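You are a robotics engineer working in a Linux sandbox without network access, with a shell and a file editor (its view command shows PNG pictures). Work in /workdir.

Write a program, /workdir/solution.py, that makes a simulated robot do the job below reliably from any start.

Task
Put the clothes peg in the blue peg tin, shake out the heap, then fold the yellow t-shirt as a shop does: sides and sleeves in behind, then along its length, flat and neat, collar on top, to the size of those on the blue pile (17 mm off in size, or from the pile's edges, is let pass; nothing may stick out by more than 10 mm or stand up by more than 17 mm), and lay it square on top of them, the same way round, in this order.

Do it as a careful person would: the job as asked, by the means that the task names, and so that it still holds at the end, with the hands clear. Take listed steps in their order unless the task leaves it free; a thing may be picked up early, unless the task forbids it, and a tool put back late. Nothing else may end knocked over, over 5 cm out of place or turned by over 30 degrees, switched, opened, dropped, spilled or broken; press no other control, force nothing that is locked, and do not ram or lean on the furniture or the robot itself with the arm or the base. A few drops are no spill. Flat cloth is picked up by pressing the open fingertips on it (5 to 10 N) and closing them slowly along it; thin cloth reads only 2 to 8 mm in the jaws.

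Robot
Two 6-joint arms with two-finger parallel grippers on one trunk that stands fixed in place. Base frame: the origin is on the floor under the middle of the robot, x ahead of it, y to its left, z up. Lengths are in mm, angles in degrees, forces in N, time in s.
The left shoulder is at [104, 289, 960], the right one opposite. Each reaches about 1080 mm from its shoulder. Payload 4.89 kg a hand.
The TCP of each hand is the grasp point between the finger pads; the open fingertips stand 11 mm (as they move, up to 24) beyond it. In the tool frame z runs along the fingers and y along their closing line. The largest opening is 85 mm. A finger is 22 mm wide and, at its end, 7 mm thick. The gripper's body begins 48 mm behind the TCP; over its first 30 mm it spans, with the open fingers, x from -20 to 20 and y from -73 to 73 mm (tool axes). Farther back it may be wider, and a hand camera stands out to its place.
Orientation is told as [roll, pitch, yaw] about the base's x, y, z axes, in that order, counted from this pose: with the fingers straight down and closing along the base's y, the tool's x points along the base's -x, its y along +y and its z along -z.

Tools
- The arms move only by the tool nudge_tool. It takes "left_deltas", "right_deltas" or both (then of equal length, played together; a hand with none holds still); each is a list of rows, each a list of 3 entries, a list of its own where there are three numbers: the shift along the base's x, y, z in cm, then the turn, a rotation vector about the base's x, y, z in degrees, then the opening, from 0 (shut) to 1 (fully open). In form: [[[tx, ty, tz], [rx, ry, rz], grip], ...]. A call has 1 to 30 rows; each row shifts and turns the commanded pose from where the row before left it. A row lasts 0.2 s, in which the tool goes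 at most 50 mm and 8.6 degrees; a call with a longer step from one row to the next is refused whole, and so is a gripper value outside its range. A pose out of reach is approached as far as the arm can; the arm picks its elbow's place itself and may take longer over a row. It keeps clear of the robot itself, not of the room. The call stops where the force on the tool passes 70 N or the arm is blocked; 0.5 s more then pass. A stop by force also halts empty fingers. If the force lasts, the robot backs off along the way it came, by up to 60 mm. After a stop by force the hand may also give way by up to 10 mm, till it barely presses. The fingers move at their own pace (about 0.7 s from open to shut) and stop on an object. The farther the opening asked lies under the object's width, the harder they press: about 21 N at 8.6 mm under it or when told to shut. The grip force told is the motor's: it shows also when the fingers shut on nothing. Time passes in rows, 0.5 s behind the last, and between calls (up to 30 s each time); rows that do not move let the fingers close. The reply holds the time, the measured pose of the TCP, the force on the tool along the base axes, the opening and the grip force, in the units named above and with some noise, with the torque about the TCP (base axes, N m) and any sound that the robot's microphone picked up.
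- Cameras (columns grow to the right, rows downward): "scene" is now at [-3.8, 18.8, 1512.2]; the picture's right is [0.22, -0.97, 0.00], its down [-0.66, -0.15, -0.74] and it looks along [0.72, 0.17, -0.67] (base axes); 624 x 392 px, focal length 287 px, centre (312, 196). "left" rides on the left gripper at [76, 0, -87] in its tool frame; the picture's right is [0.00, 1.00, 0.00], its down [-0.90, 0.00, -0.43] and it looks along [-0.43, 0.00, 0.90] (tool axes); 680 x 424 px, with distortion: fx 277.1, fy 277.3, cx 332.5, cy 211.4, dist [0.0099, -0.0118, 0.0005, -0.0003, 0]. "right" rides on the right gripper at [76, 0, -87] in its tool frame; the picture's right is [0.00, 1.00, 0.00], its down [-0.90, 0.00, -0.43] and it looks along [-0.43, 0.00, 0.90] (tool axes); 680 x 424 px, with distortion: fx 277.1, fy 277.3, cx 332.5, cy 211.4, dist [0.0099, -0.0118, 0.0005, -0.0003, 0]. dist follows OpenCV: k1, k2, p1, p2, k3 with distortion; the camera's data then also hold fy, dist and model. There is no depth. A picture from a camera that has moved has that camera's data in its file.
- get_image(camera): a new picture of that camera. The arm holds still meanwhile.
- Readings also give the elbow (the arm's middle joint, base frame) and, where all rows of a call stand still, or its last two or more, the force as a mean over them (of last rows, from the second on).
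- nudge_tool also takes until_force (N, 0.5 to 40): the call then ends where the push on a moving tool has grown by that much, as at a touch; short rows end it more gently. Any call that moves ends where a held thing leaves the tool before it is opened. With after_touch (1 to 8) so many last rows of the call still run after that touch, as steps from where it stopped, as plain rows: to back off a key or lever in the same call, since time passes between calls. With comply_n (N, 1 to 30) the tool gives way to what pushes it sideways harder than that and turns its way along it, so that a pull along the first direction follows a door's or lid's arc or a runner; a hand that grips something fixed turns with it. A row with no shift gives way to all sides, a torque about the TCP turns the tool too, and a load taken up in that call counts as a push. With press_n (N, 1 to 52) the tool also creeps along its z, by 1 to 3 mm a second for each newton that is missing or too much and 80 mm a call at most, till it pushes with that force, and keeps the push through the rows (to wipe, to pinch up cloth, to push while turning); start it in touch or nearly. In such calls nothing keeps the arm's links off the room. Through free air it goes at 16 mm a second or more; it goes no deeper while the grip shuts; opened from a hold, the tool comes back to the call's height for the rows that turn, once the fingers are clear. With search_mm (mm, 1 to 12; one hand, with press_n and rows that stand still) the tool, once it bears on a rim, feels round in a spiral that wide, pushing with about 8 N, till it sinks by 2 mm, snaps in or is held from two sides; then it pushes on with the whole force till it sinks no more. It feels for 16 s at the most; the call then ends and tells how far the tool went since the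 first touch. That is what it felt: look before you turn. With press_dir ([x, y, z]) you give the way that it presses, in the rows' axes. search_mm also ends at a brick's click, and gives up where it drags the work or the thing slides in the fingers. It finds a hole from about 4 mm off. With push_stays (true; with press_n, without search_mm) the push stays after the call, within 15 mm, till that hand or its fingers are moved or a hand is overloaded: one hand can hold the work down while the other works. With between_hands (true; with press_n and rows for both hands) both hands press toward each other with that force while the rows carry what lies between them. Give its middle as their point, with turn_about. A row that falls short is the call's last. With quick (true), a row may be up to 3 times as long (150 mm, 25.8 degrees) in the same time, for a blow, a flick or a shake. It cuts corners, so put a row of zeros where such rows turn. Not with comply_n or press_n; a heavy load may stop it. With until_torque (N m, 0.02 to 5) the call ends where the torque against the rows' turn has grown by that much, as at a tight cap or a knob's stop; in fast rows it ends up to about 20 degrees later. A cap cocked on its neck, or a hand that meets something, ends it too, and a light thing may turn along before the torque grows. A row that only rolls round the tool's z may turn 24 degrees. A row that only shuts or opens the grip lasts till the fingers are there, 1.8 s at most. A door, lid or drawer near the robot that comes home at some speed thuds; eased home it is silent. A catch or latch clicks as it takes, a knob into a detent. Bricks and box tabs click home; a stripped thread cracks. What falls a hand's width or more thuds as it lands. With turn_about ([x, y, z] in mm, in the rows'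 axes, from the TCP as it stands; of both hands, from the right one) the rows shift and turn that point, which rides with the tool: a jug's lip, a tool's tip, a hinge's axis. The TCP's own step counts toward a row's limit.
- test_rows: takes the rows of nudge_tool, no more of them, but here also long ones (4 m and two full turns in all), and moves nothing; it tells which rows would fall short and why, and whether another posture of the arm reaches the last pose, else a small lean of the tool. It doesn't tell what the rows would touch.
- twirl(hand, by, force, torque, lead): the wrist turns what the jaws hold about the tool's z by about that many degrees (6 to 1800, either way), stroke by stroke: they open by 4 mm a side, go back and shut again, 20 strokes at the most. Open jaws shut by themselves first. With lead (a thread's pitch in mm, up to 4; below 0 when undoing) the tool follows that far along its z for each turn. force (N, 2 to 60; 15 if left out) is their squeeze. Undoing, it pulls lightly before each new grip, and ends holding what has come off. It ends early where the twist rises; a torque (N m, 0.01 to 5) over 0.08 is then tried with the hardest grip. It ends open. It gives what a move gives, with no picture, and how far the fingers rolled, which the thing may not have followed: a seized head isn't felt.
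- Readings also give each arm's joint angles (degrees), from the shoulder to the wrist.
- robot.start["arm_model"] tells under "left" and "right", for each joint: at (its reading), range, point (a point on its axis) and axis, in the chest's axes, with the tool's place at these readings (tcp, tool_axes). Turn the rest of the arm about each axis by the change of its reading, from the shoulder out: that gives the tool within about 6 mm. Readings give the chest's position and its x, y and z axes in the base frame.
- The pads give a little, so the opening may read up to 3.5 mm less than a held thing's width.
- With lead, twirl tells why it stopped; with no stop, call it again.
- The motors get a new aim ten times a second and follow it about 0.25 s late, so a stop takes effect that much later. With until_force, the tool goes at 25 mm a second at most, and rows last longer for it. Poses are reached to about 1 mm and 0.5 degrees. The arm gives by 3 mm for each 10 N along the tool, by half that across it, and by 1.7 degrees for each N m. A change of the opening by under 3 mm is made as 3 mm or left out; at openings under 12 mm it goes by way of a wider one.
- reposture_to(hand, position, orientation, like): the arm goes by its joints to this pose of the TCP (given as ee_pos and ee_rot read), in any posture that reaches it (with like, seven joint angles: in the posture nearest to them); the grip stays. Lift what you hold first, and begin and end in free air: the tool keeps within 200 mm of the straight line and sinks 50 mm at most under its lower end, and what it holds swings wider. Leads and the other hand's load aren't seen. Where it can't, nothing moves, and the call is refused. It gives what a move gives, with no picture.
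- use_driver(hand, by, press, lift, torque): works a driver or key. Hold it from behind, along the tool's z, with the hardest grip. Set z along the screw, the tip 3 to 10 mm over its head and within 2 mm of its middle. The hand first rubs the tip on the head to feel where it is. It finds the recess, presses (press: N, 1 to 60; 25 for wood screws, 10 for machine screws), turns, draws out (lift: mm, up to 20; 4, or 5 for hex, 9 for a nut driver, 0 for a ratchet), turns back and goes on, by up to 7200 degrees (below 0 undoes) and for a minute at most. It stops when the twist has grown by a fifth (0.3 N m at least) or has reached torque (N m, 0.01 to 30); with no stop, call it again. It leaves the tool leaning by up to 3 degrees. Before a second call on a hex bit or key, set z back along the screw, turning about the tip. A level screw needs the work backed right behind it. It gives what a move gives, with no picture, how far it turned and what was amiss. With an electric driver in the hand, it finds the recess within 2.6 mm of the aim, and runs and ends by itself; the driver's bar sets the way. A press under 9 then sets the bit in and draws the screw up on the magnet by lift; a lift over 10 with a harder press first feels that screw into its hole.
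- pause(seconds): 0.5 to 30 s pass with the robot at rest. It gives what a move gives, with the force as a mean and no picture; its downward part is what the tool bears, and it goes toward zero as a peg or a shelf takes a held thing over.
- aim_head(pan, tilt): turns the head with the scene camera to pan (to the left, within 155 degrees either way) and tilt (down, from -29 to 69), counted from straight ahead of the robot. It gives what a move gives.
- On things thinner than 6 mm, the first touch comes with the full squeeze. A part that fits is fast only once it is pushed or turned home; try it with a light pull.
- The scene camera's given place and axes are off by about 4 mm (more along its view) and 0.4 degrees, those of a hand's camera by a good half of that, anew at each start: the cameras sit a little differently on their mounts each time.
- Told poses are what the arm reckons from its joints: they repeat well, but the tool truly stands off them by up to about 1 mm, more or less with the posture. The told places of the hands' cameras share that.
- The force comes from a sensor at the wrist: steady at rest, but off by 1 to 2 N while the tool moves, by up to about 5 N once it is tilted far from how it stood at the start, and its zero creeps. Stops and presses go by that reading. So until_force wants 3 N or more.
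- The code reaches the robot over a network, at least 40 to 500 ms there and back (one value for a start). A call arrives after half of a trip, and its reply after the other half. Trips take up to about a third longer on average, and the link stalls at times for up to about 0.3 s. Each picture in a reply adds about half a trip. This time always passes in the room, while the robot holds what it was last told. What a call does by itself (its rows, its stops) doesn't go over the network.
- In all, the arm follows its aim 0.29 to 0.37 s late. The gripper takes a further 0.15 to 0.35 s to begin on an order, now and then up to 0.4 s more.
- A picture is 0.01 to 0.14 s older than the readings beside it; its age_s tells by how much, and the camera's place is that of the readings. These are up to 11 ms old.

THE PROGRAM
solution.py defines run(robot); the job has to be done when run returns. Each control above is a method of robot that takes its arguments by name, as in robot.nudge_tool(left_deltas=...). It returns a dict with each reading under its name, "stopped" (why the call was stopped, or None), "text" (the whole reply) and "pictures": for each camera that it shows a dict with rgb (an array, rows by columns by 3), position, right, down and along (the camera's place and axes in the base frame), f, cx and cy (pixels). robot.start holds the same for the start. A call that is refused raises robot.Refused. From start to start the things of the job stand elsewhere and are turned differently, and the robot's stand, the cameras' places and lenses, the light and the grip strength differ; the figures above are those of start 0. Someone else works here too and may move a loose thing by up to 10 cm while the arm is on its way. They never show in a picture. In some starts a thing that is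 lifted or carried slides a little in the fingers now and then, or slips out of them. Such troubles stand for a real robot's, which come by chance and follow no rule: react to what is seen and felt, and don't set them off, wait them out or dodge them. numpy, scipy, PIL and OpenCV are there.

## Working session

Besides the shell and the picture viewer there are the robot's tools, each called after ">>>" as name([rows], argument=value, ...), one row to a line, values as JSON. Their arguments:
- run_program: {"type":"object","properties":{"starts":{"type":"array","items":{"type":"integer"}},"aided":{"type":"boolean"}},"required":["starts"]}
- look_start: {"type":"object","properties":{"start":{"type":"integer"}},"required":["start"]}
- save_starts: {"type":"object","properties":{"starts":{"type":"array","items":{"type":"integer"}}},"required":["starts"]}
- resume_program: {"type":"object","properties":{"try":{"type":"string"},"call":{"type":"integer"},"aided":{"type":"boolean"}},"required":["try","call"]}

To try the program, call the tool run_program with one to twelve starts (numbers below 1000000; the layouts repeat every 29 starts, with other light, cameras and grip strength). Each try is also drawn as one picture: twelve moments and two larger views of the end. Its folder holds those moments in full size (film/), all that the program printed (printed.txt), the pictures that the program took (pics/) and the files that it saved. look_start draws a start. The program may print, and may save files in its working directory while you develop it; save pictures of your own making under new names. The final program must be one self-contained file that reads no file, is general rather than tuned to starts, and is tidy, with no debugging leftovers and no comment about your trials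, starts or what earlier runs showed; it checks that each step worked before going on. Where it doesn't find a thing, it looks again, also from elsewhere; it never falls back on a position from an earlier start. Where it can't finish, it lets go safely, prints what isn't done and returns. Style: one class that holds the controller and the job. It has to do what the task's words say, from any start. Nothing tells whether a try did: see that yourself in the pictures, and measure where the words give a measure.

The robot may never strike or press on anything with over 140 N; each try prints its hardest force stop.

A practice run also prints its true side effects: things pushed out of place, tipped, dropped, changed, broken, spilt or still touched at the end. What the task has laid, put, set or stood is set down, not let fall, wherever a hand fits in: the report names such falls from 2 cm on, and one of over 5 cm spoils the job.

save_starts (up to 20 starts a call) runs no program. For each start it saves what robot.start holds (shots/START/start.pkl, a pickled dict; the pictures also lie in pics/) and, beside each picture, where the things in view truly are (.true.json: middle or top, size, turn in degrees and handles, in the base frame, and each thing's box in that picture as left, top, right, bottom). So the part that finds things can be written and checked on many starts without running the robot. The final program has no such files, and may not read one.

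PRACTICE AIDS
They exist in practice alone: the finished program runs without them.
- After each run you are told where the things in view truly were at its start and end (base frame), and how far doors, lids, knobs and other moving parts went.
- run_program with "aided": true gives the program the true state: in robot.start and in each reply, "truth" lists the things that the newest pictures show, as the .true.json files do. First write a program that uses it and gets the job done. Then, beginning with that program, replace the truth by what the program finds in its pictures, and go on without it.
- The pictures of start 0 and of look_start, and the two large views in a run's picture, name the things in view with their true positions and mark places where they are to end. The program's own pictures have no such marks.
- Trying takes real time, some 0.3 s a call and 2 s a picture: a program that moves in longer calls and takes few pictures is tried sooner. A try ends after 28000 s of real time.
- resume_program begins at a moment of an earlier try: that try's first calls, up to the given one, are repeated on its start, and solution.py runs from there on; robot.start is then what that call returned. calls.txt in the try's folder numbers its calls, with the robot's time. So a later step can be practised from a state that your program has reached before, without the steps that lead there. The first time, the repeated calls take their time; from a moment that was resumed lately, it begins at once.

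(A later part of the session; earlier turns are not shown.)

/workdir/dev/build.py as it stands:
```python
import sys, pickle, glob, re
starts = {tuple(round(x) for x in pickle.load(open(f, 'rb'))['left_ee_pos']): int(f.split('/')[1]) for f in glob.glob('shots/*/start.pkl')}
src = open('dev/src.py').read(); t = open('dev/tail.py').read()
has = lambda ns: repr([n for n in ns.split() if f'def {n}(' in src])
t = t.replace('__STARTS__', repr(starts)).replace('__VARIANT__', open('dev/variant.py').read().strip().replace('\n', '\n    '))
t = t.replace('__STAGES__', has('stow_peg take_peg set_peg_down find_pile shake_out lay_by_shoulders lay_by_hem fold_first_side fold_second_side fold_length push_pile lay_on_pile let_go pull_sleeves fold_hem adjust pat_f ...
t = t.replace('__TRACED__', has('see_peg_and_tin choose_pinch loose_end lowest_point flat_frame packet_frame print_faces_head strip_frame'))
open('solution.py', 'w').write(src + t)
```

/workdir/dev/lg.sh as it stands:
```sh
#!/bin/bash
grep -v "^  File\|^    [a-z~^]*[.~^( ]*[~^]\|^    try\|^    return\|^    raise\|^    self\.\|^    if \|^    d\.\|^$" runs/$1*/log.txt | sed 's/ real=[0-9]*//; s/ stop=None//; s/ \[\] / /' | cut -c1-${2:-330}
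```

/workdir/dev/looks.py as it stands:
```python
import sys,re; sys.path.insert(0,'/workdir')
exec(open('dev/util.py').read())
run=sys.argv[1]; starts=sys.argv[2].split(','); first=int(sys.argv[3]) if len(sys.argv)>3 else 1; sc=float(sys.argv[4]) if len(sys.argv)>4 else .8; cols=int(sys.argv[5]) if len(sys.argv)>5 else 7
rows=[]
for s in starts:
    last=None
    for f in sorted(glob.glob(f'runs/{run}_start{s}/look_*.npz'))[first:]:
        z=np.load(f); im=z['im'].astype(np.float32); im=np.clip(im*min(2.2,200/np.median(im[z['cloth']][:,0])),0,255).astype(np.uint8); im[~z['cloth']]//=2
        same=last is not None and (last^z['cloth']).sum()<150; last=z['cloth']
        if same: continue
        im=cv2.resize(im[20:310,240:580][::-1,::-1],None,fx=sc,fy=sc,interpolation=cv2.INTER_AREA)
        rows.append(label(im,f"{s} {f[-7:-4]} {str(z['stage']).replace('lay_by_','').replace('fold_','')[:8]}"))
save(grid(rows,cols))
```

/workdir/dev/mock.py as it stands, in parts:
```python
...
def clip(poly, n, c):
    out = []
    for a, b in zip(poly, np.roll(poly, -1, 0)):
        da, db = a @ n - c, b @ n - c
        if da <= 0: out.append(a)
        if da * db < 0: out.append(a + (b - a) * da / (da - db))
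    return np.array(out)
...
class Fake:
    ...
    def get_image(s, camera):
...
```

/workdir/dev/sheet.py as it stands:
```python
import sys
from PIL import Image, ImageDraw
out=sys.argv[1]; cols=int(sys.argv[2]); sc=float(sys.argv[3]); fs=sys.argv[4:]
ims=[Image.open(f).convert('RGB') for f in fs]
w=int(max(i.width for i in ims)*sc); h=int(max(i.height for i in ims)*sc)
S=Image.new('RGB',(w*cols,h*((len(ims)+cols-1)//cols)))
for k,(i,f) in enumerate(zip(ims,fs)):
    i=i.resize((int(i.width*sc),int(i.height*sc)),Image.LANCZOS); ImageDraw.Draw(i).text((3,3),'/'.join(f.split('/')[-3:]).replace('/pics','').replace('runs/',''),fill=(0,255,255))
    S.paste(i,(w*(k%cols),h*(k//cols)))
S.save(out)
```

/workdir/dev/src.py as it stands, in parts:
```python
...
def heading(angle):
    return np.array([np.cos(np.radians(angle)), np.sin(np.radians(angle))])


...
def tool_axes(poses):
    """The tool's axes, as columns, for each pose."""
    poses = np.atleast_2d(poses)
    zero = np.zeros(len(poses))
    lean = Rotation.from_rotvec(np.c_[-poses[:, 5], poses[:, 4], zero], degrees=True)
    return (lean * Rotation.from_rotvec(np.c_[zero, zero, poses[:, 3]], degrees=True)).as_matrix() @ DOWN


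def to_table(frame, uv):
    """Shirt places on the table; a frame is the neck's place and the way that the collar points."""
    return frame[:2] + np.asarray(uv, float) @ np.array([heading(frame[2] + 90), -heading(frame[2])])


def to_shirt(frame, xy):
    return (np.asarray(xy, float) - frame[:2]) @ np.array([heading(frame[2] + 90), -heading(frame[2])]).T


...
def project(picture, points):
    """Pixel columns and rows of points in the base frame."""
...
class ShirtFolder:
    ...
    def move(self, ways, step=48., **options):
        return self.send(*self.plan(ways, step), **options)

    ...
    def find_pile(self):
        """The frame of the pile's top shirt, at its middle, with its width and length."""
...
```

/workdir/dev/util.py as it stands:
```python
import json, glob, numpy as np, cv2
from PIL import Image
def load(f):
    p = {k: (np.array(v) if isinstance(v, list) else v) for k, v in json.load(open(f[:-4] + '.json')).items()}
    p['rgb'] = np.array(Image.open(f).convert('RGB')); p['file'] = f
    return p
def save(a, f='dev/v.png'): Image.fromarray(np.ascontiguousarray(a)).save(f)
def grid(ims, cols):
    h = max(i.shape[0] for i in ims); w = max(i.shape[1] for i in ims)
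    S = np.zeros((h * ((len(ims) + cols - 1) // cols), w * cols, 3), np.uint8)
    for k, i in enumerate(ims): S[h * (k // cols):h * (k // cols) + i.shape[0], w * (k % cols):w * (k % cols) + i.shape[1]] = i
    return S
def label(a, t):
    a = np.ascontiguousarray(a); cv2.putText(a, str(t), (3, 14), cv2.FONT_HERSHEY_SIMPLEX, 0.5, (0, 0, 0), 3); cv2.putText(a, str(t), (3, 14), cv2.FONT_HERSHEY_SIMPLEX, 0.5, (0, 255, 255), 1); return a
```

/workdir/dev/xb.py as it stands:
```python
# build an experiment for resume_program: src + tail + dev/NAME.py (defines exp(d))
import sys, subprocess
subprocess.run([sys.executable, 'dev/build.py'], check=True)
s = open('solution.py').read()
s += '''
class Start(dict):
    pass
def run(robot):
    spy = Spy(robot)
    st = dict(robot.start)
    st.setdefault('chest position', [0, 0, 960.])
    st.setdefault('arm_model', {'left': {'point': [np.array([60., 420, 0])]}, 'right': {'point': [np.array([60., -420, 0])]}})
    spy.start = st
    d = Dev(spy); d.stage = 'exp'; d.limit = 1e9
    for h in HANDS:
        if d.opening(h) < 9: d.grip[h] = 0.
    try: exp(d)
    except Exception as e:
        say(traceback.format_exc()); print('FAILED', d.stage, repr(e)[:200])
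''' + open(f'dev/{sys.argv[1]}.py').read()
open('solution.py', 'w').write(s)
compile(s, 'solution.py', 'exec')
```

```bash
cd /workdir; dev/lg.sh 023 300 | grep -v "rows=\[1, 1\]" | tail -n +6; ls runs/023_start4/pics/*.png | xargs -n1 basename | tr '\n' ' '; python dev/looks.py 023 4 1 1.5 4
```

```text
n=5 t=271.6 rows=[15, 15] L [696.8, 389.4, 764.5] F[0.1, 0.0, 1.1] o=45.1 R [694.0, 23.4, 764.2] F[-0.2, 0.7, 1.1] o=44.7 
n=6 t=277.9 rows=[3, 3] ['press_n', 'press_dir'] L [698.1, 389.6, 765.9] F[0.2, 0.1, 7.8] o=4.0 R [694.0, 23.7, 766.1] F[0.7, -0.4, 7.1] o=3.6 
n=7 t=280.9 rows=[10, 10] L [777.6, 313.6, 1138.8] F[-0.7, 0.1, 0.5] o=4.0 R [776.2, -38.4, 1137.7] F[-0.2, -0.3, -0.9] o=3.6 
n=11 t=286.5 rows=[7, 7] ['quick'] L [778.2, 328.1, 1138.2] F[-1.0, 0.1, 1.6] o=4.0 R [775.2, -52.8, 1138.1] F[-0.4, 0.5, -0.9] o=3.6 
n=12 t=293.7 rows=[30, 30] L [951.0, 180.7, 985.4] F[-1.1, 0.5, 0.6] o=3.6 R [583.0, 176.6, 987.2] F[1.0, -0.3, -0.5] o=3.1 
n=13 t=297.1 rows=[12, 12] L [946.6, -40.0, 774.1] F[-1.7, 0.7, 2.1] o=3.6 R [581.9, -45.3, 776.5] F[0.9, 0.5, -0.2] o=3.1 
    TRUTH 15 {'camera': 'left'} {'corners': [[553.0, -52.0, 753.0], [974.0, -49.0, 751.0], [975.0, 187.0, 742.0], [636.0, 274.0, 742.0]], 'top_z': 770.0, 'own_corners': [[975.0, 187.0, 742.0], [968.0, -8.0, 755.0], [629.0, 71.0, 755.0], [636.0, 274.0, 742.0]], 'lies_open': 0.73, 'neck': [555.0, 31.0
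    TRUTH 16 {'camera': 'right'} {'corners': [[553.0, -52.0, 753.0], [974.0, -49.0, 751.0], [975.0, 187.0, 742.0], [636.0, 274.0, 742.0]], 'top_z': 770.0, 'own_corners': [[975.0, 187.0, 742.0], [968.0, -7.0, 755.0], [629.0, 71.0, 755.0], [636.0, 274.0, 742.0]], 'lies_open': 0.73, 'neck': [555.0, 31.
n=17 t=300.5 rows=[3, 3] L [945.5, -59.5, 823.7] F[-1.1, 0.4, 1.2] o=20.8 R [581.3, -65.7, 827.2] F[0.0, 0.3, -1.0] o=21.2 
n=18 t=303.7 rows=[11, 11] L [776.9, 219.9, 1092.6] F[-0.5, 0.5, 0.5] o=85.3 R [677.5, -0.5, 1092.0] F[0.7, 0.6, -0.8] o=85.3 
    TRUTH 19 {'camera': 'left'} {'corners': [[636.0, 274.0, 742.0], [554.0, -57.0, 738.0], [973.0, -58.0, 745.0], [975.0, 187.0, 742.0]], 'top_z': 762.0, 'own_corners': [[975.0, 187.0, 742.0], [967.0, -2.0, 754.0], [630.0, 71.0, 755.0], [636.0, 274.0, 742.0]], 'lies_open': 0.75, 'neck': [562.0, 30.0
== fold_second_side ['#'] {}
    strip_frame -> [549.2, 30.0, 180.4]
    choose_pinch -> {'left': [967.6, 176.0, 744.1, 0.4, -20.0, -0.1], 'right': [678.3, 256.4, 744.1, 15.4, -19.3, -5.3]}
n=21 t=307.9 rows=[11, 11] L [958.6, 176.0, 766.8] F[-1.1, 0.4, 3.1] o=34.4 R [669.6, 254.0, 766.7] F[-0.5, -0.4, 1.3] o=34.4 
n=22 t=311.1 rows=[3, 3] ['press_n', 'press_dir'] L [958.1, 175.5, 766.2] F[-1.1, 0.6, 7.5] o=2.3 R [670.2, 253.7, 767.1] F[0.8, -0.1, 5.9] o=2.7 
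n=23 t=315.1 rows=[15, 15] L [951.1, 114.9, 776.3] F[-1.0, 0.4, 1.2] o=2.3 R [663.5, 31.0, 784.5] F[0.1, 0.1, -0.7] o=2.7 
    TRUTH 25 {'camera': 'left'} {'corners': [[578.0, 136.0, 738.0], [561.0, -49.0, 743.0], [975.0, -44.0, 745.0], [972.0, 140.0, 744.0]], 'top_z': 775.0, 'own_corners': [[966.0, 116.0, 751.0], [967.0, 13.0, 754.0], [637.0, 77.0, 756.0], [641.0, 48.0, 761.0]], 'lies_open': 0.52, 'neck': [568.0, 41.0,
n=27 t=318.8 rows=[4, 4] L [951.0, 79.7, 817.4] F[-0.2, -0.1, 0.3] o=21.2 R [663.4, -5.6, 825.8] F[0.1, 0.1, -0.7] o=21.6 
n=28 t=321.5 rows=[9, 9] L [777.0, 220.9, 1092.0] F[-0.7, 0.6, 0.0] o=85.3 R [677.2, -0.3, 1091.5] F[0.0, 0.6, -0.4] o=85.3 
    TRUTH 29 {'camera': 'left'} {'corners': [[578.0, 136.0, 737.0], [561.0, -49.0, 743.0], [975.0, -44.0, 745.0], [973.0, 141.0, 742.0]], 'top_z': 772.0, 'own_corners': [[969.0, 104.0, 757.0], [967.0, 13.0, 754.0], [637.0, 79.0, 755.0], [646.0, 40.0, 767.0]], 'lies_open': 0.53, 'neck': [568.0, 41.0,
== fold_length ['#'] {}
    strip_frame -> [548.2, 33.0, 182.2]
n=31 t=327.4 rows=[19, 19] L [494.4, 116.2, 734.6] F[-1.5, 0.8, 3.8] o=76.4 R [502.1, -42.0, 736.9] F[-0.3, -0.7, -1.3] o=76.4 
n=35 t=330.5 rows=[4, 4] L [564.9, 119.3, 735.2] F[-2.3, 0.3, 3.4] o=76.4 R [572.0, -39.2, 737.8] F[-1.2, -0.6, -1.6] o=76.4 
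n=39 t=338.6 rows=[3, 3] L [565.1, 119.2, 753.9] F[-0.2, 0.6, 7.2] o=4.8 R [570.8, -39.1, 753.8] F[-4.4, -1.0, -3.2] o=5.7 
    TRUTH 41 {'camera': 'left'} {'corners': [[574.0, 132.0, 747.0], [562.0, -50.0, 757.0], [973.0, -45.0, 745.0], [973.0, 141.0, 742.0]], 'top_z': 773.0, 'own_corners': [[969.0, 103.0, 757.0], [966.0, 11.0, 754.0], [634.0, 80.0, 755.0], [645.0, 41.0, 767.0]], 'lies_open': 0.52, 'neck': [572.0, 42.0,
n=43 t=343.9 rows=[15, 15] L [622.2, 117.8, 919.5] F[-1.3, -0.3, 0.8] o=4.4 R [627.9, -37.2, 918.4] F[-0.6, -0.1, -0.8] o=5.2 
n=47 t=348.3 rows=[9, 9] L [810.5, 125.3, 788.0] F[-0.2, 0.6, 0.6] o=4.0 R [817.3, -29.1, 786.9] F[-0.9, 0.1, -0.6] o=5.2 
    TRUTH 49 {'camera': 'left'} {'corners': [[655.0, 139.0, 751.0], [663.0, -55.0, 749.0], [853.0, -49.0, 752.0], [857.0, 141.0, 742.0]], 'top_z': 800.0, 'own_corners': [[852.0, 105.0, 757.0], [850.0, 10.0, 754.0], [767.0, 89.0, 752.0], [762.0, 41.0, 745.0]], 'lies_open': 0.28, 'neck': [801.0, 53.0,
n=51 t=353.0 rows=[9, 9] L [875.4, 128.8, 836.3] F[0.1, 0.1, -1.2] o=25.2 R [878.3, -29.2, 835.7] F[0.6, 0.5, -0.2] o=25.2 
n=52 t=357.0 rows=[15, 15] L [718.1, 191.4, 1011.9] F[-0.2, 0.6, -0.5] o=85.3 R [697.7, -49.6, 1011.0] F[0.2, 0.1, -0.8] o=85.3 
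    TRUTH 53 {'camera': 'left'} {'corners': [[654.0, 139.0, 750.0], [663.0, -55.0, 748.0], [856.0, -46.0, 742.0], [857.0, 141.0, 742.0]], 'top_z': 778.0, 'own_corners': [[851.0, 105.0, 756.0], [850.0, 12.0, 754.0], [766.0, 89.0, 752.0], [762.0, 41.0, 745.0]], 'lies_open': 0.28, 'neck': [853.0, 54.0,
== lay_on_pile ['#'] {}
    packet_frame -> [[870.9, 51.1, 1.4], [194.5, 192.5, 194.5, 198.5, 200.5, 198.5, 198.5, 200.5, 200.5, 198.5, 198.5], 217.6]
    choose_pinch -> {'left': [802.8, 133.4, 743.0, 1.4, 0.0, 0.0], 'right': [807.0, -37.0, 743.0, 1.4, 0.0, 0.0]}
n=55 t=360.5 rows=[8, 8] L [803.8, 133.8, 768.6] F[-1.6, 0.3, 7.9] o=42.8 R [807.3, -36.4, 768.5] F[-0.4, 0.8, 9.1] o=43.3 
n=56 t=362.9 rows=[3, 3] ['press_n', 'press_dir'] L [804.1, 132.1, 770.8] F[0.4, -4.5, 7.5] o=4.8 R [807.5, -34.7, 771.1] F[0.3, 5.4, 6.8] o=5.7 
    TRUTH 58 {'camera': 'left'} {'corners': [[658.0, 139.0, 754.0], [664.0, -55.0, 751.0], [850.0, -49.0, 742.0], [857.0, 141.0, 743.0]], 'top_z': 776.0, 'own_corners': [[852.0, 104.0, 752.0], [851.0, 5.0, 750.0], [772.0, 90.0, 749.0], [764.0, 40.0, 744.0]], 'lies_open': 0.27, 'neck': [851.0, 49.0, 
n=60 t=367.8 rows=[13, 13] L [648.2, 129.5, 987.7] F[-0.3, -4.6, 0.0] o=4.4 R [651.4, -39.1, 987.2] F[0.2, 5.6, -1.2] o=5.2 
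n=64 t=372.6 rows=[13, 13] L [617.8, -221.9, 954.8] F[1.4, -3.2, 1.4] o=4.4 R [686.4, -374.9, 953.1] F[-3.0, 4.7, -0.6] o=5.2 
n=68 t=377.5 rows=[13, 13] L [757.4, -157.3, 816.6] F[1.7, -3.7, 4.9] o=4.4 R [827.1, -309.7, 815.8] F[-1.8, 4.1, 3.7] o=5.2 
    TRUTH 70 {'camera': 'left'} {'corners': [[640.0, -196.0, 791.0], [720.0, -376.0, 799.0], [883.0, -289.0, 820.0], [815.0, -130.0, 820.0]], 'top_z': 844.0, 'own_corners': [[829.0, -155.0, 812.0], [866.0, -247.0, 812.0], [764.0, -204.0, 790.0], [771.0, -248.0, 786.0]], 'lies_open': 0.27, 'neck': [8
n=72 t=381.8 rows=[3, 3] L [752.6, -144.5, 868.4] F[-0.4, -0.1, 2.1] o=34.4 R [831.5, -322.0, 867.9] F[0.0, -0.1, -1.3] o=34.4 
n=73 t=384.6 rows=[8, 8] L [696.6, 102.1, 1131.7] F[-0.5, 0.0, 0.1] o=85.3 R [754.2, -247.3, 1061.7] F[0.5, 0.6, -0.7] o=84.8 
    TRUTH 74 {'camera': 'left'} {'corners': [[639.0, -196.0, 788.0], [719.0, -377.0, 797.0], [899.0, -300.0, 791.0], [824.0, -118.0, 790.0]], 'top_z': 813.0, 'own_corners': [[840.0, -154.0, 792.0], [873.0, -241.0, 795.0], [764.0, -205.0, 793.0], [770.0, -249.0, 786.0]], 'lies_open': 0.29, 'neck': [8
136_left.png 137_right.png 149_scene.png 150_left.png 151_right.png 154_left.png 155_right.png 160_scene.png 161_left.png 162_right.png 165_left.png 166_right.png 168_scene.png 169_left.png 170_right.png 172_scene.png 173_left.png 174_right.png 176_scene.png 177_left.png 178_right.png 180_scene.png 181_left.png 182_right.png 184_scene.png 185_left.png 186_right.png 189_left.png 190_right.png 193_scene.png 194_left.png 195_right.png 197_scene.png 198_left.png 199_right.png 201_scene.png 202_left.png 203_right.png 205_scene.png 206_left.png 207_right.png 210_left.png 211_right.png 
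```

View /workdir/dev/v.png

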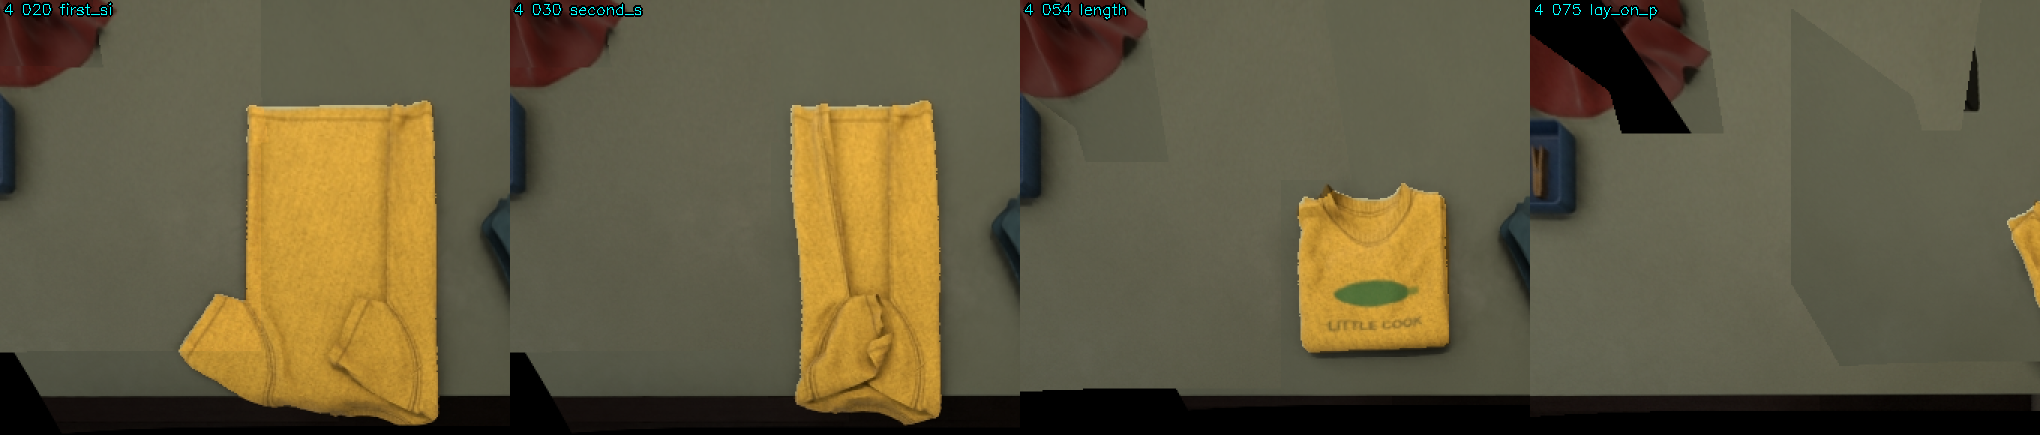

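```bash
cd /workdir
cp dev/src.py dev/src_v4.py; python dev/sheet.py dev/v.png 3 0.8 runs/023_start4/pics/{180_scene,185_left,186_right,197_scene,198_left,201_scene,205_scene,207_right,211_right}.png
```

```text
(no output)
```

View /workdir/dev/v.png

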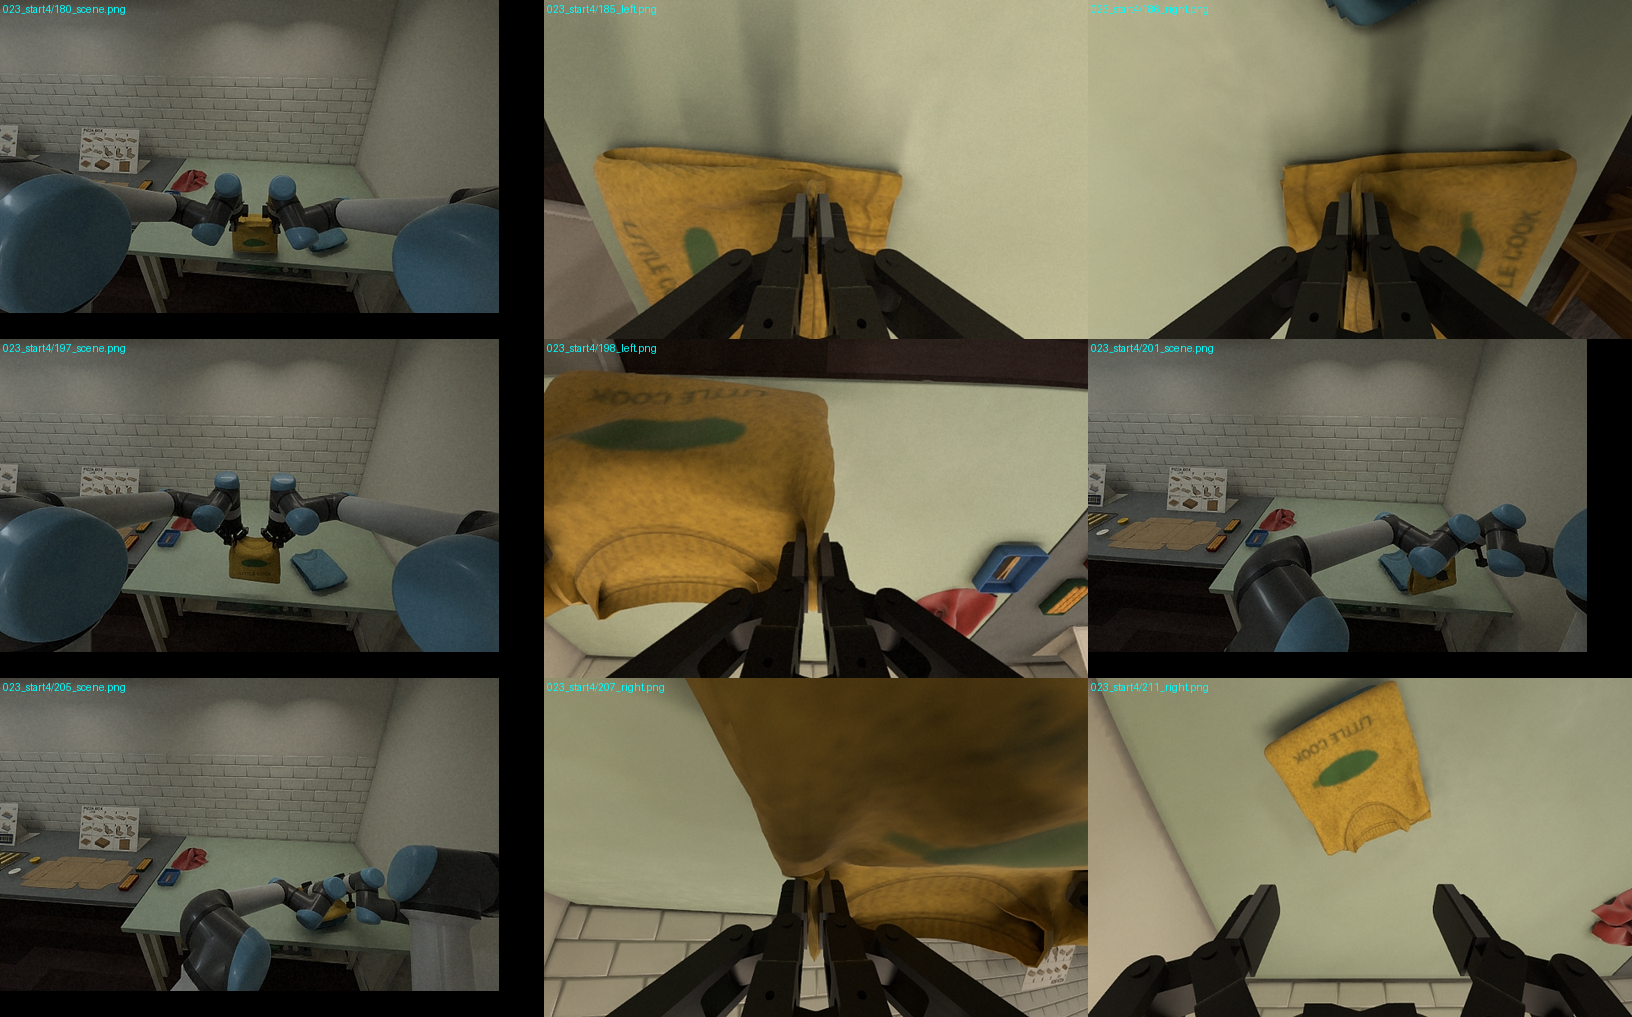

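View /workdir/runs/023_start4/film.png

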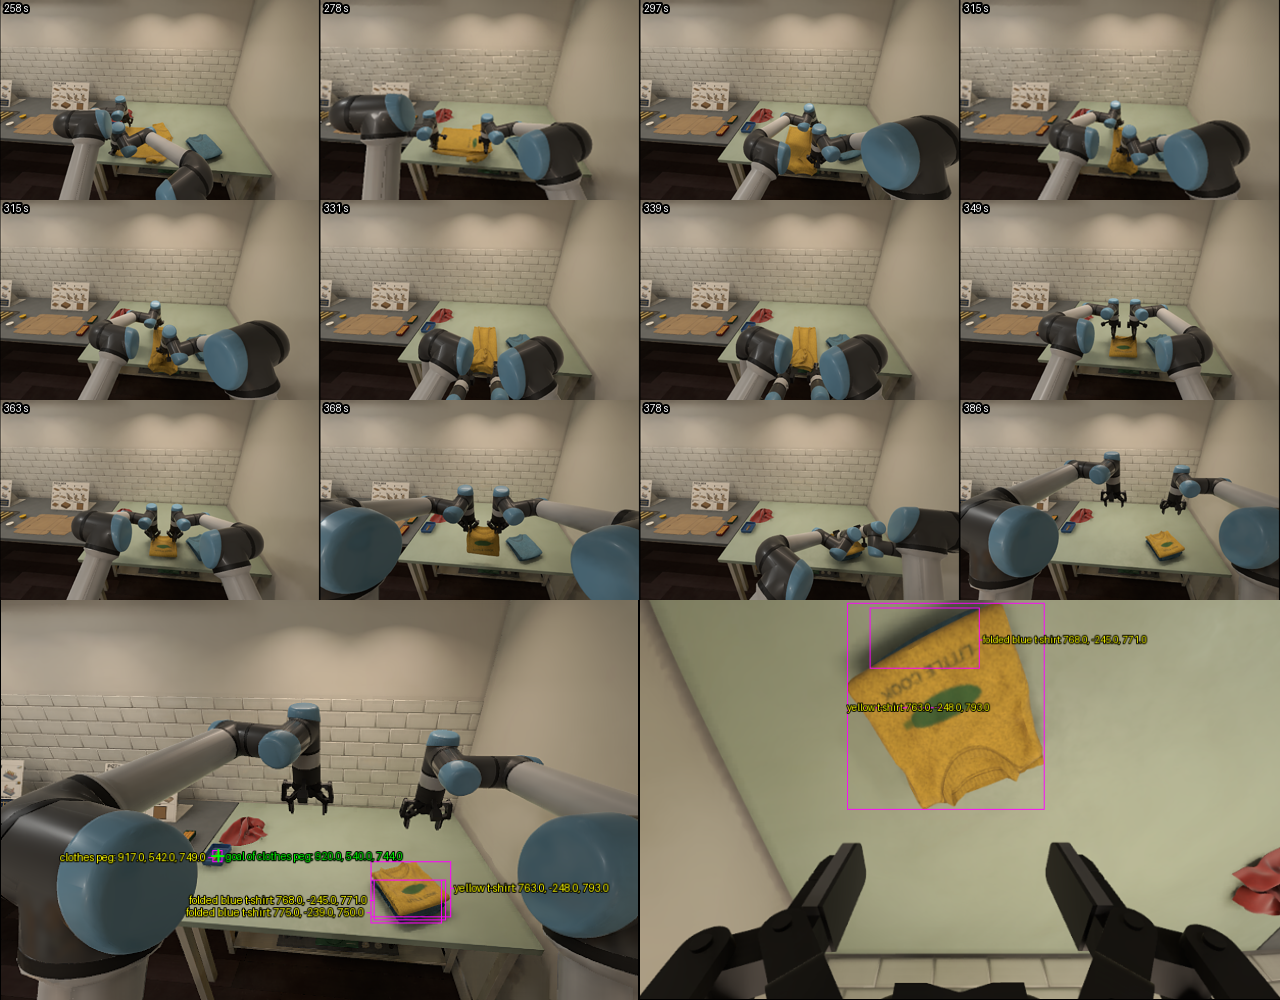

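```bash
cd /workdir; cat dev/util.py; cat dev/t6.py | head -30; for s in 0 1 2 4; do ls runs/013_start$s/pics/*.png | head -8 | xargs -n1 basename | tr '\n' ' '; echo; done; ls shots/0 shots/0/pics; cat shots/0/pics/*right*.true.json | head -c 1500
```

```text
import json, glob, numpy as np, cv2
from PIL import Image
def load(f):
    p = {k: (np.array(v) if isinstance(v, list) else v) for k, v in json.load(open(f[:-4] + '.json')).items()}
    p['rgb'] = np.array(Image.open(f).convert('RGB')); p['file'] = f
    return p
def save(a, f='dev/v.png'): Image.fromarray(np.ascontiguousarray(a)).save(f)
def grid(ims, cols):
    h = max(i.shape[0] for i in ims); w = max(i.shape[1] for i in ims)
    S = np.zeros((h * ((len(ims) + cols - 1) // cols), w * cols, 3), np.uint8)
    for k, i in enumerate(ims): S[h * (k // cols):h * (k // cols) + i.shape[0], w * (k % cols):w * (k % cols) + i.shape[1]] = i
    return S
def label(a, t):
    a = np.ascontiguousarray(a); cv2.putText(a, str(t), (3, 14), cv2.FONT_HERSHEY_SIMPLEX, 0.5, (0, 0, 0), 3); cv2.putText(a, str(t), (3, 14), cv2.FONT_HERSHEY_SIMPLEX, 0.5, (0, 255, 255), 1); return a
import sys,pickle; sys.path.insert(0,'dev')
from src import *
out=[]
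for s in range(29):
    st=pickle.load(open(f'shots/{s}/start.pkl','rb')); p=st['pictures']['scene']
    col,row=project(p,np.dstack([GRID,np.full(GRID.shape[:2],775.)]))
    im=cv2.remap(p['rgb'].astype(np.float32),col.astype(np.float32),row.astype(np.float32),cv2.INTER_LINEAR)
    on=(np.abs(GRID[...,1])<600)&(GRID[...,0]>620)
    r,g,b=np.moveaxis((im+2)/(np.median(im[on],0)+2),-1,0)
    m=largest(ndimage.binary_opening((b>1.45*r)&(GRID[...,1]<0),iterations=2))
    mid,w,l,a=box_of(m); a=wrap(2*a)/2
    far=mid+100*heading(a)+60*heading(a+90)
    print(s,mid.round(),round(w),round(l),round(a),'left reach',round(np.linalg.norm(far-(60,420))))
000_left.png 000_right.png 000_scene.png 002_left.png 005_left.png 016_left.png 019_right.png 023_left.png 
000_left.png 000_right.png 000_scene.png 002_left.png 004_left.png 016_left.png 019_right.png 022_left.png 
000_left.png 000_right.png 000_scene.png 002_left.png 004_left.png 016_left.png 018_right.png 022_left.png 
000_left.png 000_right.png 000_scene.png 002_left.png 004_left.png 016_left.png 019_right.png 022_left.png 
shots/0:
pics
start.pkl

shots/0/pics:
000_left.json
000_left.png
000_left.true.json
000_right.json
000_right.png
000_right.true.json
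000_scene.json
000_scene.png
000_scene.true.json
{"time_s": 0.0, "things": [{"name": "clothes peg", "centre": [817.0, 438.0, 745.0], "size": [16.0, 72.0, 11.0], "yaw": -122.0, "tilt": 0, "foot_top_z": [740.0, 751.0], "box": [541, 285, 575, 313]}, {"name": "peg tin", "top": [920.0, 540.0, 744.0], "size": [84.0, 114.0], "yaw": -90.0}, {"name": "yellow t-shirt", "centre": [807.0, 36.0, 772.0], "corners": [[709.0, 80.0, 742.0], [878.0, -64.0, 744.0], [908.0, -15.0, 744.0], [759.0, 153.0, 748.0]], "top_z": 851.0, "own_corners": [[886.0, 40.0, 741.0], [814.0, 31.0, 741.0], [758.0, 134.0, 741.0], [862.0, -41.0, 741.0]], "lies_open": 0.21, "neck": [723.0, 58.0, 745.0], "box": [323, 256, 428, 347]}]}
```

```bash
cd /workdir; cat > dev/x6.py <<'EOF'
def exp(d):
    import json
    d.find_pile()
    p = d.pile[0]; out = []
    for height, lean in ((250, 10.), (330, 6.)):
        yaw = p[2]; a = heading(yaw)
        pose = np.array([0, 0, 0, yaw, *(-lean * a)])
        off = tool_axes(pose)[0] @ (76, 0, -111)
        d.move({'right': [dict(at=np.array([*p[:2], d.table + 42 + height]) - off, yaw=yaw, lean=-lean * a)]})
        d.move({'right': [{}]})
        r = d.robot.get_image(camera='right')
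        out.append([t for t in r['truth'] if 'folded' in t['name']])
    json.dump(dict(truth=out, first=p.tolist()), open('pile.json', 'w'))
EOF
python dev/xb.py x6
```

```text
(no output)
```

>>> run_program(starts=[1,3,6,8,13,21,26,28], aided=true)

```text
start 1: the program ran to its end; ended at 9 s after 8 calls; force stops 0; side effects: none; picture: runs/024_start1/film.png
truly, at the start (base frame, mm): clothes peg middle [792.0, 417.0, 745.0], turned -99.0 degrees; peg tin top [920.0, 540.0, 744.0], turned -90.0 degrees; yellow t-shirt middle [813.0, 54.0, 772.0], its own corners (two of the hem, then the upper outer ends) [[734.0, 50.0, 741.0], [806.0, 59.0, 741.0], [862.0, -44.0, 741.0], [758.0, 131.0, 741.0]], the middle of its top edge [897.0, 32.0, 745.0], 20% lying open
truly, at the end (base frame, mm): clothes peg middle [792.0, 417.0, 745.0], turned -99.0 degrees; peg tin top [920.0, 540.0, 744.0], turned -90.0 degrees; yellow t-shirt middle [813.0, 54.0, 772.0], its own corners (two of the hem, then the upper outer ends) [[734.0, 50.0, 741.0], [806.0, 59.0, 741.0], [862.0, -44.0, 741.0], [758.0, 131.0, 741.0]], the middle of its top edge [897.0, 32.0, 745.0], 20% lying open; folded blue t-shirt middle [832.0, -381.0, 771.0], turned -104.0 degrees; folded blue t-shirt middle [841.0, -381.0, 750.0], turned -107.0 degrees

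start 3: the program ran to its end; ended at 10 s after 8 calls; force stops 0; side effects: none; picture: runs/024_start3/film.png
truly, at the start (base frame, mm): clothes peg middle [861.0, 412.0, 745.0], turned -111.0 degrees; peg tin top [920.0, 540.0, 744.0], turned -90.0 degrees; yellow t-shirt middle [813.0, 54.0, 772.0], its own corners (two of the hem, then the upper outer ends) [[734.0, 50.0, 741.0], [806.0, 59.0, 741.0], [862.0, -44.0, 741.0], [758.0, 131.0, 741.0]], the middle of its top edge [897.0, 32.0, 745.0], 20% lying open
truly, at the end (base frame, mm): clothes peg middle [861.0, 412.0, 745.0], turned -111.0 degrees; peg tin top [920.0, 540.0, 744.0], turned -90.0 degrees; yellow t-shirt middle [813.0, 54.0, 772.0], its own corners (two of the hem, then the upper outer ends) [[734.0, 50.0, 741.0], [806.0, 59.0, 741.0], [862.0, -44.0, 741.0], [758.0, 131.0, 741.0]], the middle of its top edge [897.0, 32.0, 745.0], 20% lying open; folded blue t-shirt middle [806.0, -370.0, 771.0], turned -68.0 degrees; folded blue t-shirt middle [814.0, -362.0, 750.0], turned -70.0 degrees

start 6: the program ran to its end; ended at 7 s after 8 calls; force stops 0; side effects: none; picture: runs/024_start6/film.png
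truly, at the start (base frame, mm): clothes peg middle [865.0, 429.0, 745.0], turned -88.0 degrees; peg tin top [920.0, 540.0, 744.0], turned -90.0 degrees; yellow t-shirt middle [810.0, 58.0, 775.0], its own corners (two of the hem, then the upper outer ends) [[817.0, 102.0, 741.0], [837.0, 52.0, 742.0], [820.0, -58.0, 741.0], [752.0, 98.0, 741.0]], the middle of its top edge [809.0, 29.0, 796.0], 18% lying open
truly, at the end (base frame, mm): clothes peg middle [865.0, 429.0, 745.0], turned -88.0 degrees; peg tin top [920.0, 540.0, 744.0], turned -90.0 degrees; yellow t-shirt middle [810.0, 58.0, 775.0], its own corners (two of the hem, then the upper outer ends) [[817.0, 102.0, 741.0], [837.0, 52.0, 742.0], [820.0, -58.0, 741.0], [752.0, 98.0, 741.0]], the middle of its top edge [809.0, 29.0, 796.0], 18% lying open; folded blue t-shirt middle [852.0, -308.0, 771.0], turned -71.0 degrees; folded blue t-shirt middle [861.0, -298.0, 750.0], turned -74.0 degrees

start 8: the program ran to its end; ended at 7 s after 8 calls; force stops 0; side effects: none; picture: runs/024_start8/film.png
truly, at the start (base frame, mm): clothes peg middle [900.0, 415.0, 745.0], turned -106.0 degrees; peg tin top [920.0, 540.0, 744.0], turned -90.0 degrees; yellow t-shirt middle [807.0, 36.0, 772.0], its own corners (two of the hem, then the upper outer ends) [[886.0, 40.0, 741.0], [814.0, 31.0, 741.0], [758.0, 134.0, 741.0], [862.0, -41.0, 741.0]], the middle of its top edge [723.0, 58.0, 745.0], 21% lying open; folded blue t-shirt middle [781.0, -363.0, 771.0], turned -109.0 degrees
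truly, at the end (base frame, mm): clothes peg middle [900.0, 415.0, 745.0], turned -106.0 degrees; peg tin top [920.0, 540.0, 744.0], turned -90.0 degrees; yellow t-shirt middle [807.0, 36.0, 772.0], its own corners (two of the hem, then the upper outer ends) [[886.0, 40.0, 741.0], [814.0, 31.0, 741.0], [758.0, 134.0, 741.0], [862.0, -41.0, 741.0]], the middle of its top edge [723.0, 58.0, 745.0], 21% lying open; folded blue t-shirt middle [781.0, -363.0, 771.0], turned -109.0 degrees; folded blue t-shirt middle [790.0, -360.0, 750.0], turned -112.0 degrees

start 13: the program ran to its end; ended at 9 s after 8 calls; force stops 0; side effects: none; picture: runs/024_start13/film.png
truly, at the start (base frame, mm): clothes peg middle [931.0, 381.0, 745.0], turned -122.0 degrees; peg tin top [920.0, 540.0, 744.0], turned -90.0 degrees; yellow t-shirt middle [813.0, 55.0, 772.0], its own corners (two of the hem, then the upper outer ends) [[734.0, 50.0, 741.0], [806.0, 59.0, 741.0], [862.0, -44.0, 741.0], [758.0, 131.0, 741.0]], the middle of its top edge [897.0, 32.0, 745.0], 20% lying open
truly, at the end (base frame, mm): clothes peg middle [931.0, 381.0, 745.0], turned -122.0 degrees; peg tin top [920.0, 540.0, 744.0], turned -90.0 degrees; yellow t-shirt middle [813.0, 55.0, 772.0], its own corners (two of the hem, then the upper outer ends) [[734.0, 50.0, 741.0], [806.0, 59.0, 741.0], [862.0, -44.0, 741.0], [758.0, 131.0, 741.0]], the middle of its top edge [897.0, 32.0, 745.0], 20% lying open; folded blue t-shirt middle [783.0, -368.0, 771.0], turned -99.0 degrees; folded blue t-shirt middle [793.0, -371.0, 750.0], turned -102.0 degrees

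start 21: the program ran to its end; ended at 7 s after 8 calls; force stops 0; side effects: none; picture: runs/024_start21/film.png
truly, at the start (base frame, mm): clothes peg middle [823.0, 451.0, 745.0], turned -100.0 degrees; peg tin top [920.0, 540.0, 744.0], turned -90.0 degrees; yellow t-shirt middle [810.0, 32.0, 775.0], its own corners (two of the hem, then the upper outer ends) [[803.0, -12.0, 741.0], [783.0, 38.0, 742.0], [800.0, 148.0, 741.0], [868.0, -8.0, 741.0]], the middle of its top edge [811.0, 62.0, 796.0], 18% lying open; blue peg tin middle [920.0, 540.0, 755.0], turned -90.0 degrees
truly, at the end (base frame, mm): clothes peg middle [823.0, 451.0, 745.0], turned -100.0 degrees; peg tin top [920.0, 540.0, 744.0], turned -90.0 degrees; yellow t-shirt middle [810.0, 32.0, 775.0], its own corners (two of the hem, then the upper outer ends) [[803.0, -12.0, 741.0], [783.0, 38.0, 742.0], [800.0, 148.0, 741.0], [868.0, -8.0, 741.0]], the middle of its top edge [811.0, 62.0, 796.0], 18% lying open; folded blue t-shirt middle [860.0, -361.0, 771.0], turned -65.0 degrees; folded blue t-shirt middle [868.0, -356.0, 750.0], turned -67.0 degrees; blue peg tin middle [920.0, 540.0, 755.0], turned -90.0 degrees

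start 26: the program ran to its end; ended at 11 s after 8 calls; force stops 0; side effects: none; picture: runs/024_start26/film.png
truly, at the start (base frame, mm): clothes peg middle [807.0, 428.0, 745.0], turned -83.0 degrees; peg tin top [920.0, 540.0, 744.0], turned -90.0 degrees; yellow t-shirt middle [810.0, 58.0, 775.0], its own corners (two of the hem, then the upper outer ends) [[817.0, 102.0, 741.0], [837.0, 52.0, 742.0], [820.0, -58.0, 741.0], [752.0, 98.0, 741.0]], the middle of its top edge [809.0, 29.0, 796.0], 18% lying open
truly, at the end (base frame, mm): clothes peg middle [807.0, 428.0, 745.0], turned -83.0 degrees; peg tin top [920.0, 540.0, 744.0], turned -90.0 degrees; yellow t-shirt middle [810.0, 58.0, 775.0], its own corners (two of the hem, then the upper outer ends) [[817.0, 102.0, 741.0], [837.0, 52.0, 742.0], [820.0, -58.0, 741.0], [752.0, 98.0, 741.0]], the middle of its top edge [809.0, 29.0, 796.0], 18% lying open; folded blue t-shirt middle [806.0, -375.0, 771.0], turned -113.0 degrees; folded blue t-shirt middle [815.0, -370.0, 750.0], turned -116.0 degrees

start 28: the program ran to its end; ended at 7 s after 8 calls; force stops 0; side effects: none; picture: runs/024_start28/film.png
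truly, at the start (base frame, mm): clothes peg middle [873.0, 458.0, 745.0], turned -85.0 degrees; peg tin top [920.0, 540.0, 744.0], turned -90.0 degrees; yellow t-shirt middle [813.0, 54.0, 772.0], its own corners (two of the hem, then the upper outer ends) [[734.0, 50.0, 741.0], [806.0, 59.0, 741.0], [862.0, -44.0, 741.0], [758.0, 131.0, 741.0]], the middle of its top edge [897.0, 32.0, 745.0], 20% lying open
truly, at the end (base frame, mm): clothes peg middle [873.0, 458.0, 745.0], turned -85.0 degrees; peg tin top [920.0, 540.0, 744.0], turned -90.0 degrees; yellow t-shirt middle [813.0, 54.0, 772.0], its own corners (two of the hem, then the upper outer ends) [[734.0, 50.0, 741.0], [806.0, 59.0, 741.0], [862.0, -44.0, 741.0], [758.0, 131.0, 741.0]], the middle of its top edge [897.0, 32.0, 745.0], 20% lying open; folded blue t-shirt middle [827.0, -337.0, 771.0], turned -103.0 degrees; folded blue t-shirt middle [837.0, -338.0, 750.0], turned -106.0 degrees
```

```bash
cd /workdir; cat > dev/t14.py <<'EOF'
import sys, json, glob, pickle; sys.path.insert(0,'dev')
from src import *
from util import *
ims = []
for s in (1,3,6,8,13,21,26,28):
    J = json.load(open(f'runs/024_start{s}/pile.json'))
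    T = sorted(J['truth'][0], key=lambda t: -t['centre'][2])
    f = sorted(glob.glob(f'runs/024_start{s}/pics/*right.png'))[-2]; p = load(f)
    fr = np.array([*T[0]['centre'][:2], T[0]['yaw'] + 90])
    uv = np.stack(np.meshgrid(np.arange(130, -130, -.7), np.arange(-150, 150, .7)), -1)
    P = np.dstack([to_table(fr, uv), np.full(uv.shape[:2], 775.)])
    c, r = project(p, P); im = cv2.remap(p['rgb'], c.astype(np.float32), r.astype(np.float32), cv2.INTER_LINEAR)
    im = np.clip(im * 1.5, 0, 255).astype(np.uint8)
    cv2.rectangle(im, (round(35.5/.7), round(35.5/.7)), (round(224.5/.7), round(264.5/.7)), (255, 0, 0), 1)
    ims.append(label(im, s)); print(s, T[0]['size'], to_shirt(fr, J['first'][:2]).round(1), round(J['first'][2] - fr[2], 1), to_shirt(fr, T[1]['centre'][:2]).round(1))
save(grid(ims, 4))
EOF
python dev/t14.py
```

```text
1 [189.0, 229.0, 21.0] [-1.5  7. ] -0.0 [ 2.2 -8.7]
3 [189.0, 229.0, 21.0] [2.1 1.7] 0.2 [  4.4 -10.4]
6 [189.0, 229.0, 21.0] [4.1 3.8] -0.6 [  6.5 -11.8]
8 [189.0, 229.0, 21.0] [-2.6  6.9] 0.6 [ 5.8 -7.5]
13 [189.0, 229.0, 21.0] [5. 5.] 0.3 [ -1.4 -10.3]
21 [189.0, 229.0, 21.0] [4.7 3.7] 0.5 [ 1.2 -9.4]
26 [189.0, 229.0, 21.0] [-1.3  7.4] -0.2 [ 8.1 -6.3]
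28 [189.0, 229.0, 21.0] [0.6 4.7] -0.3 [  1.3 -10. ]
```

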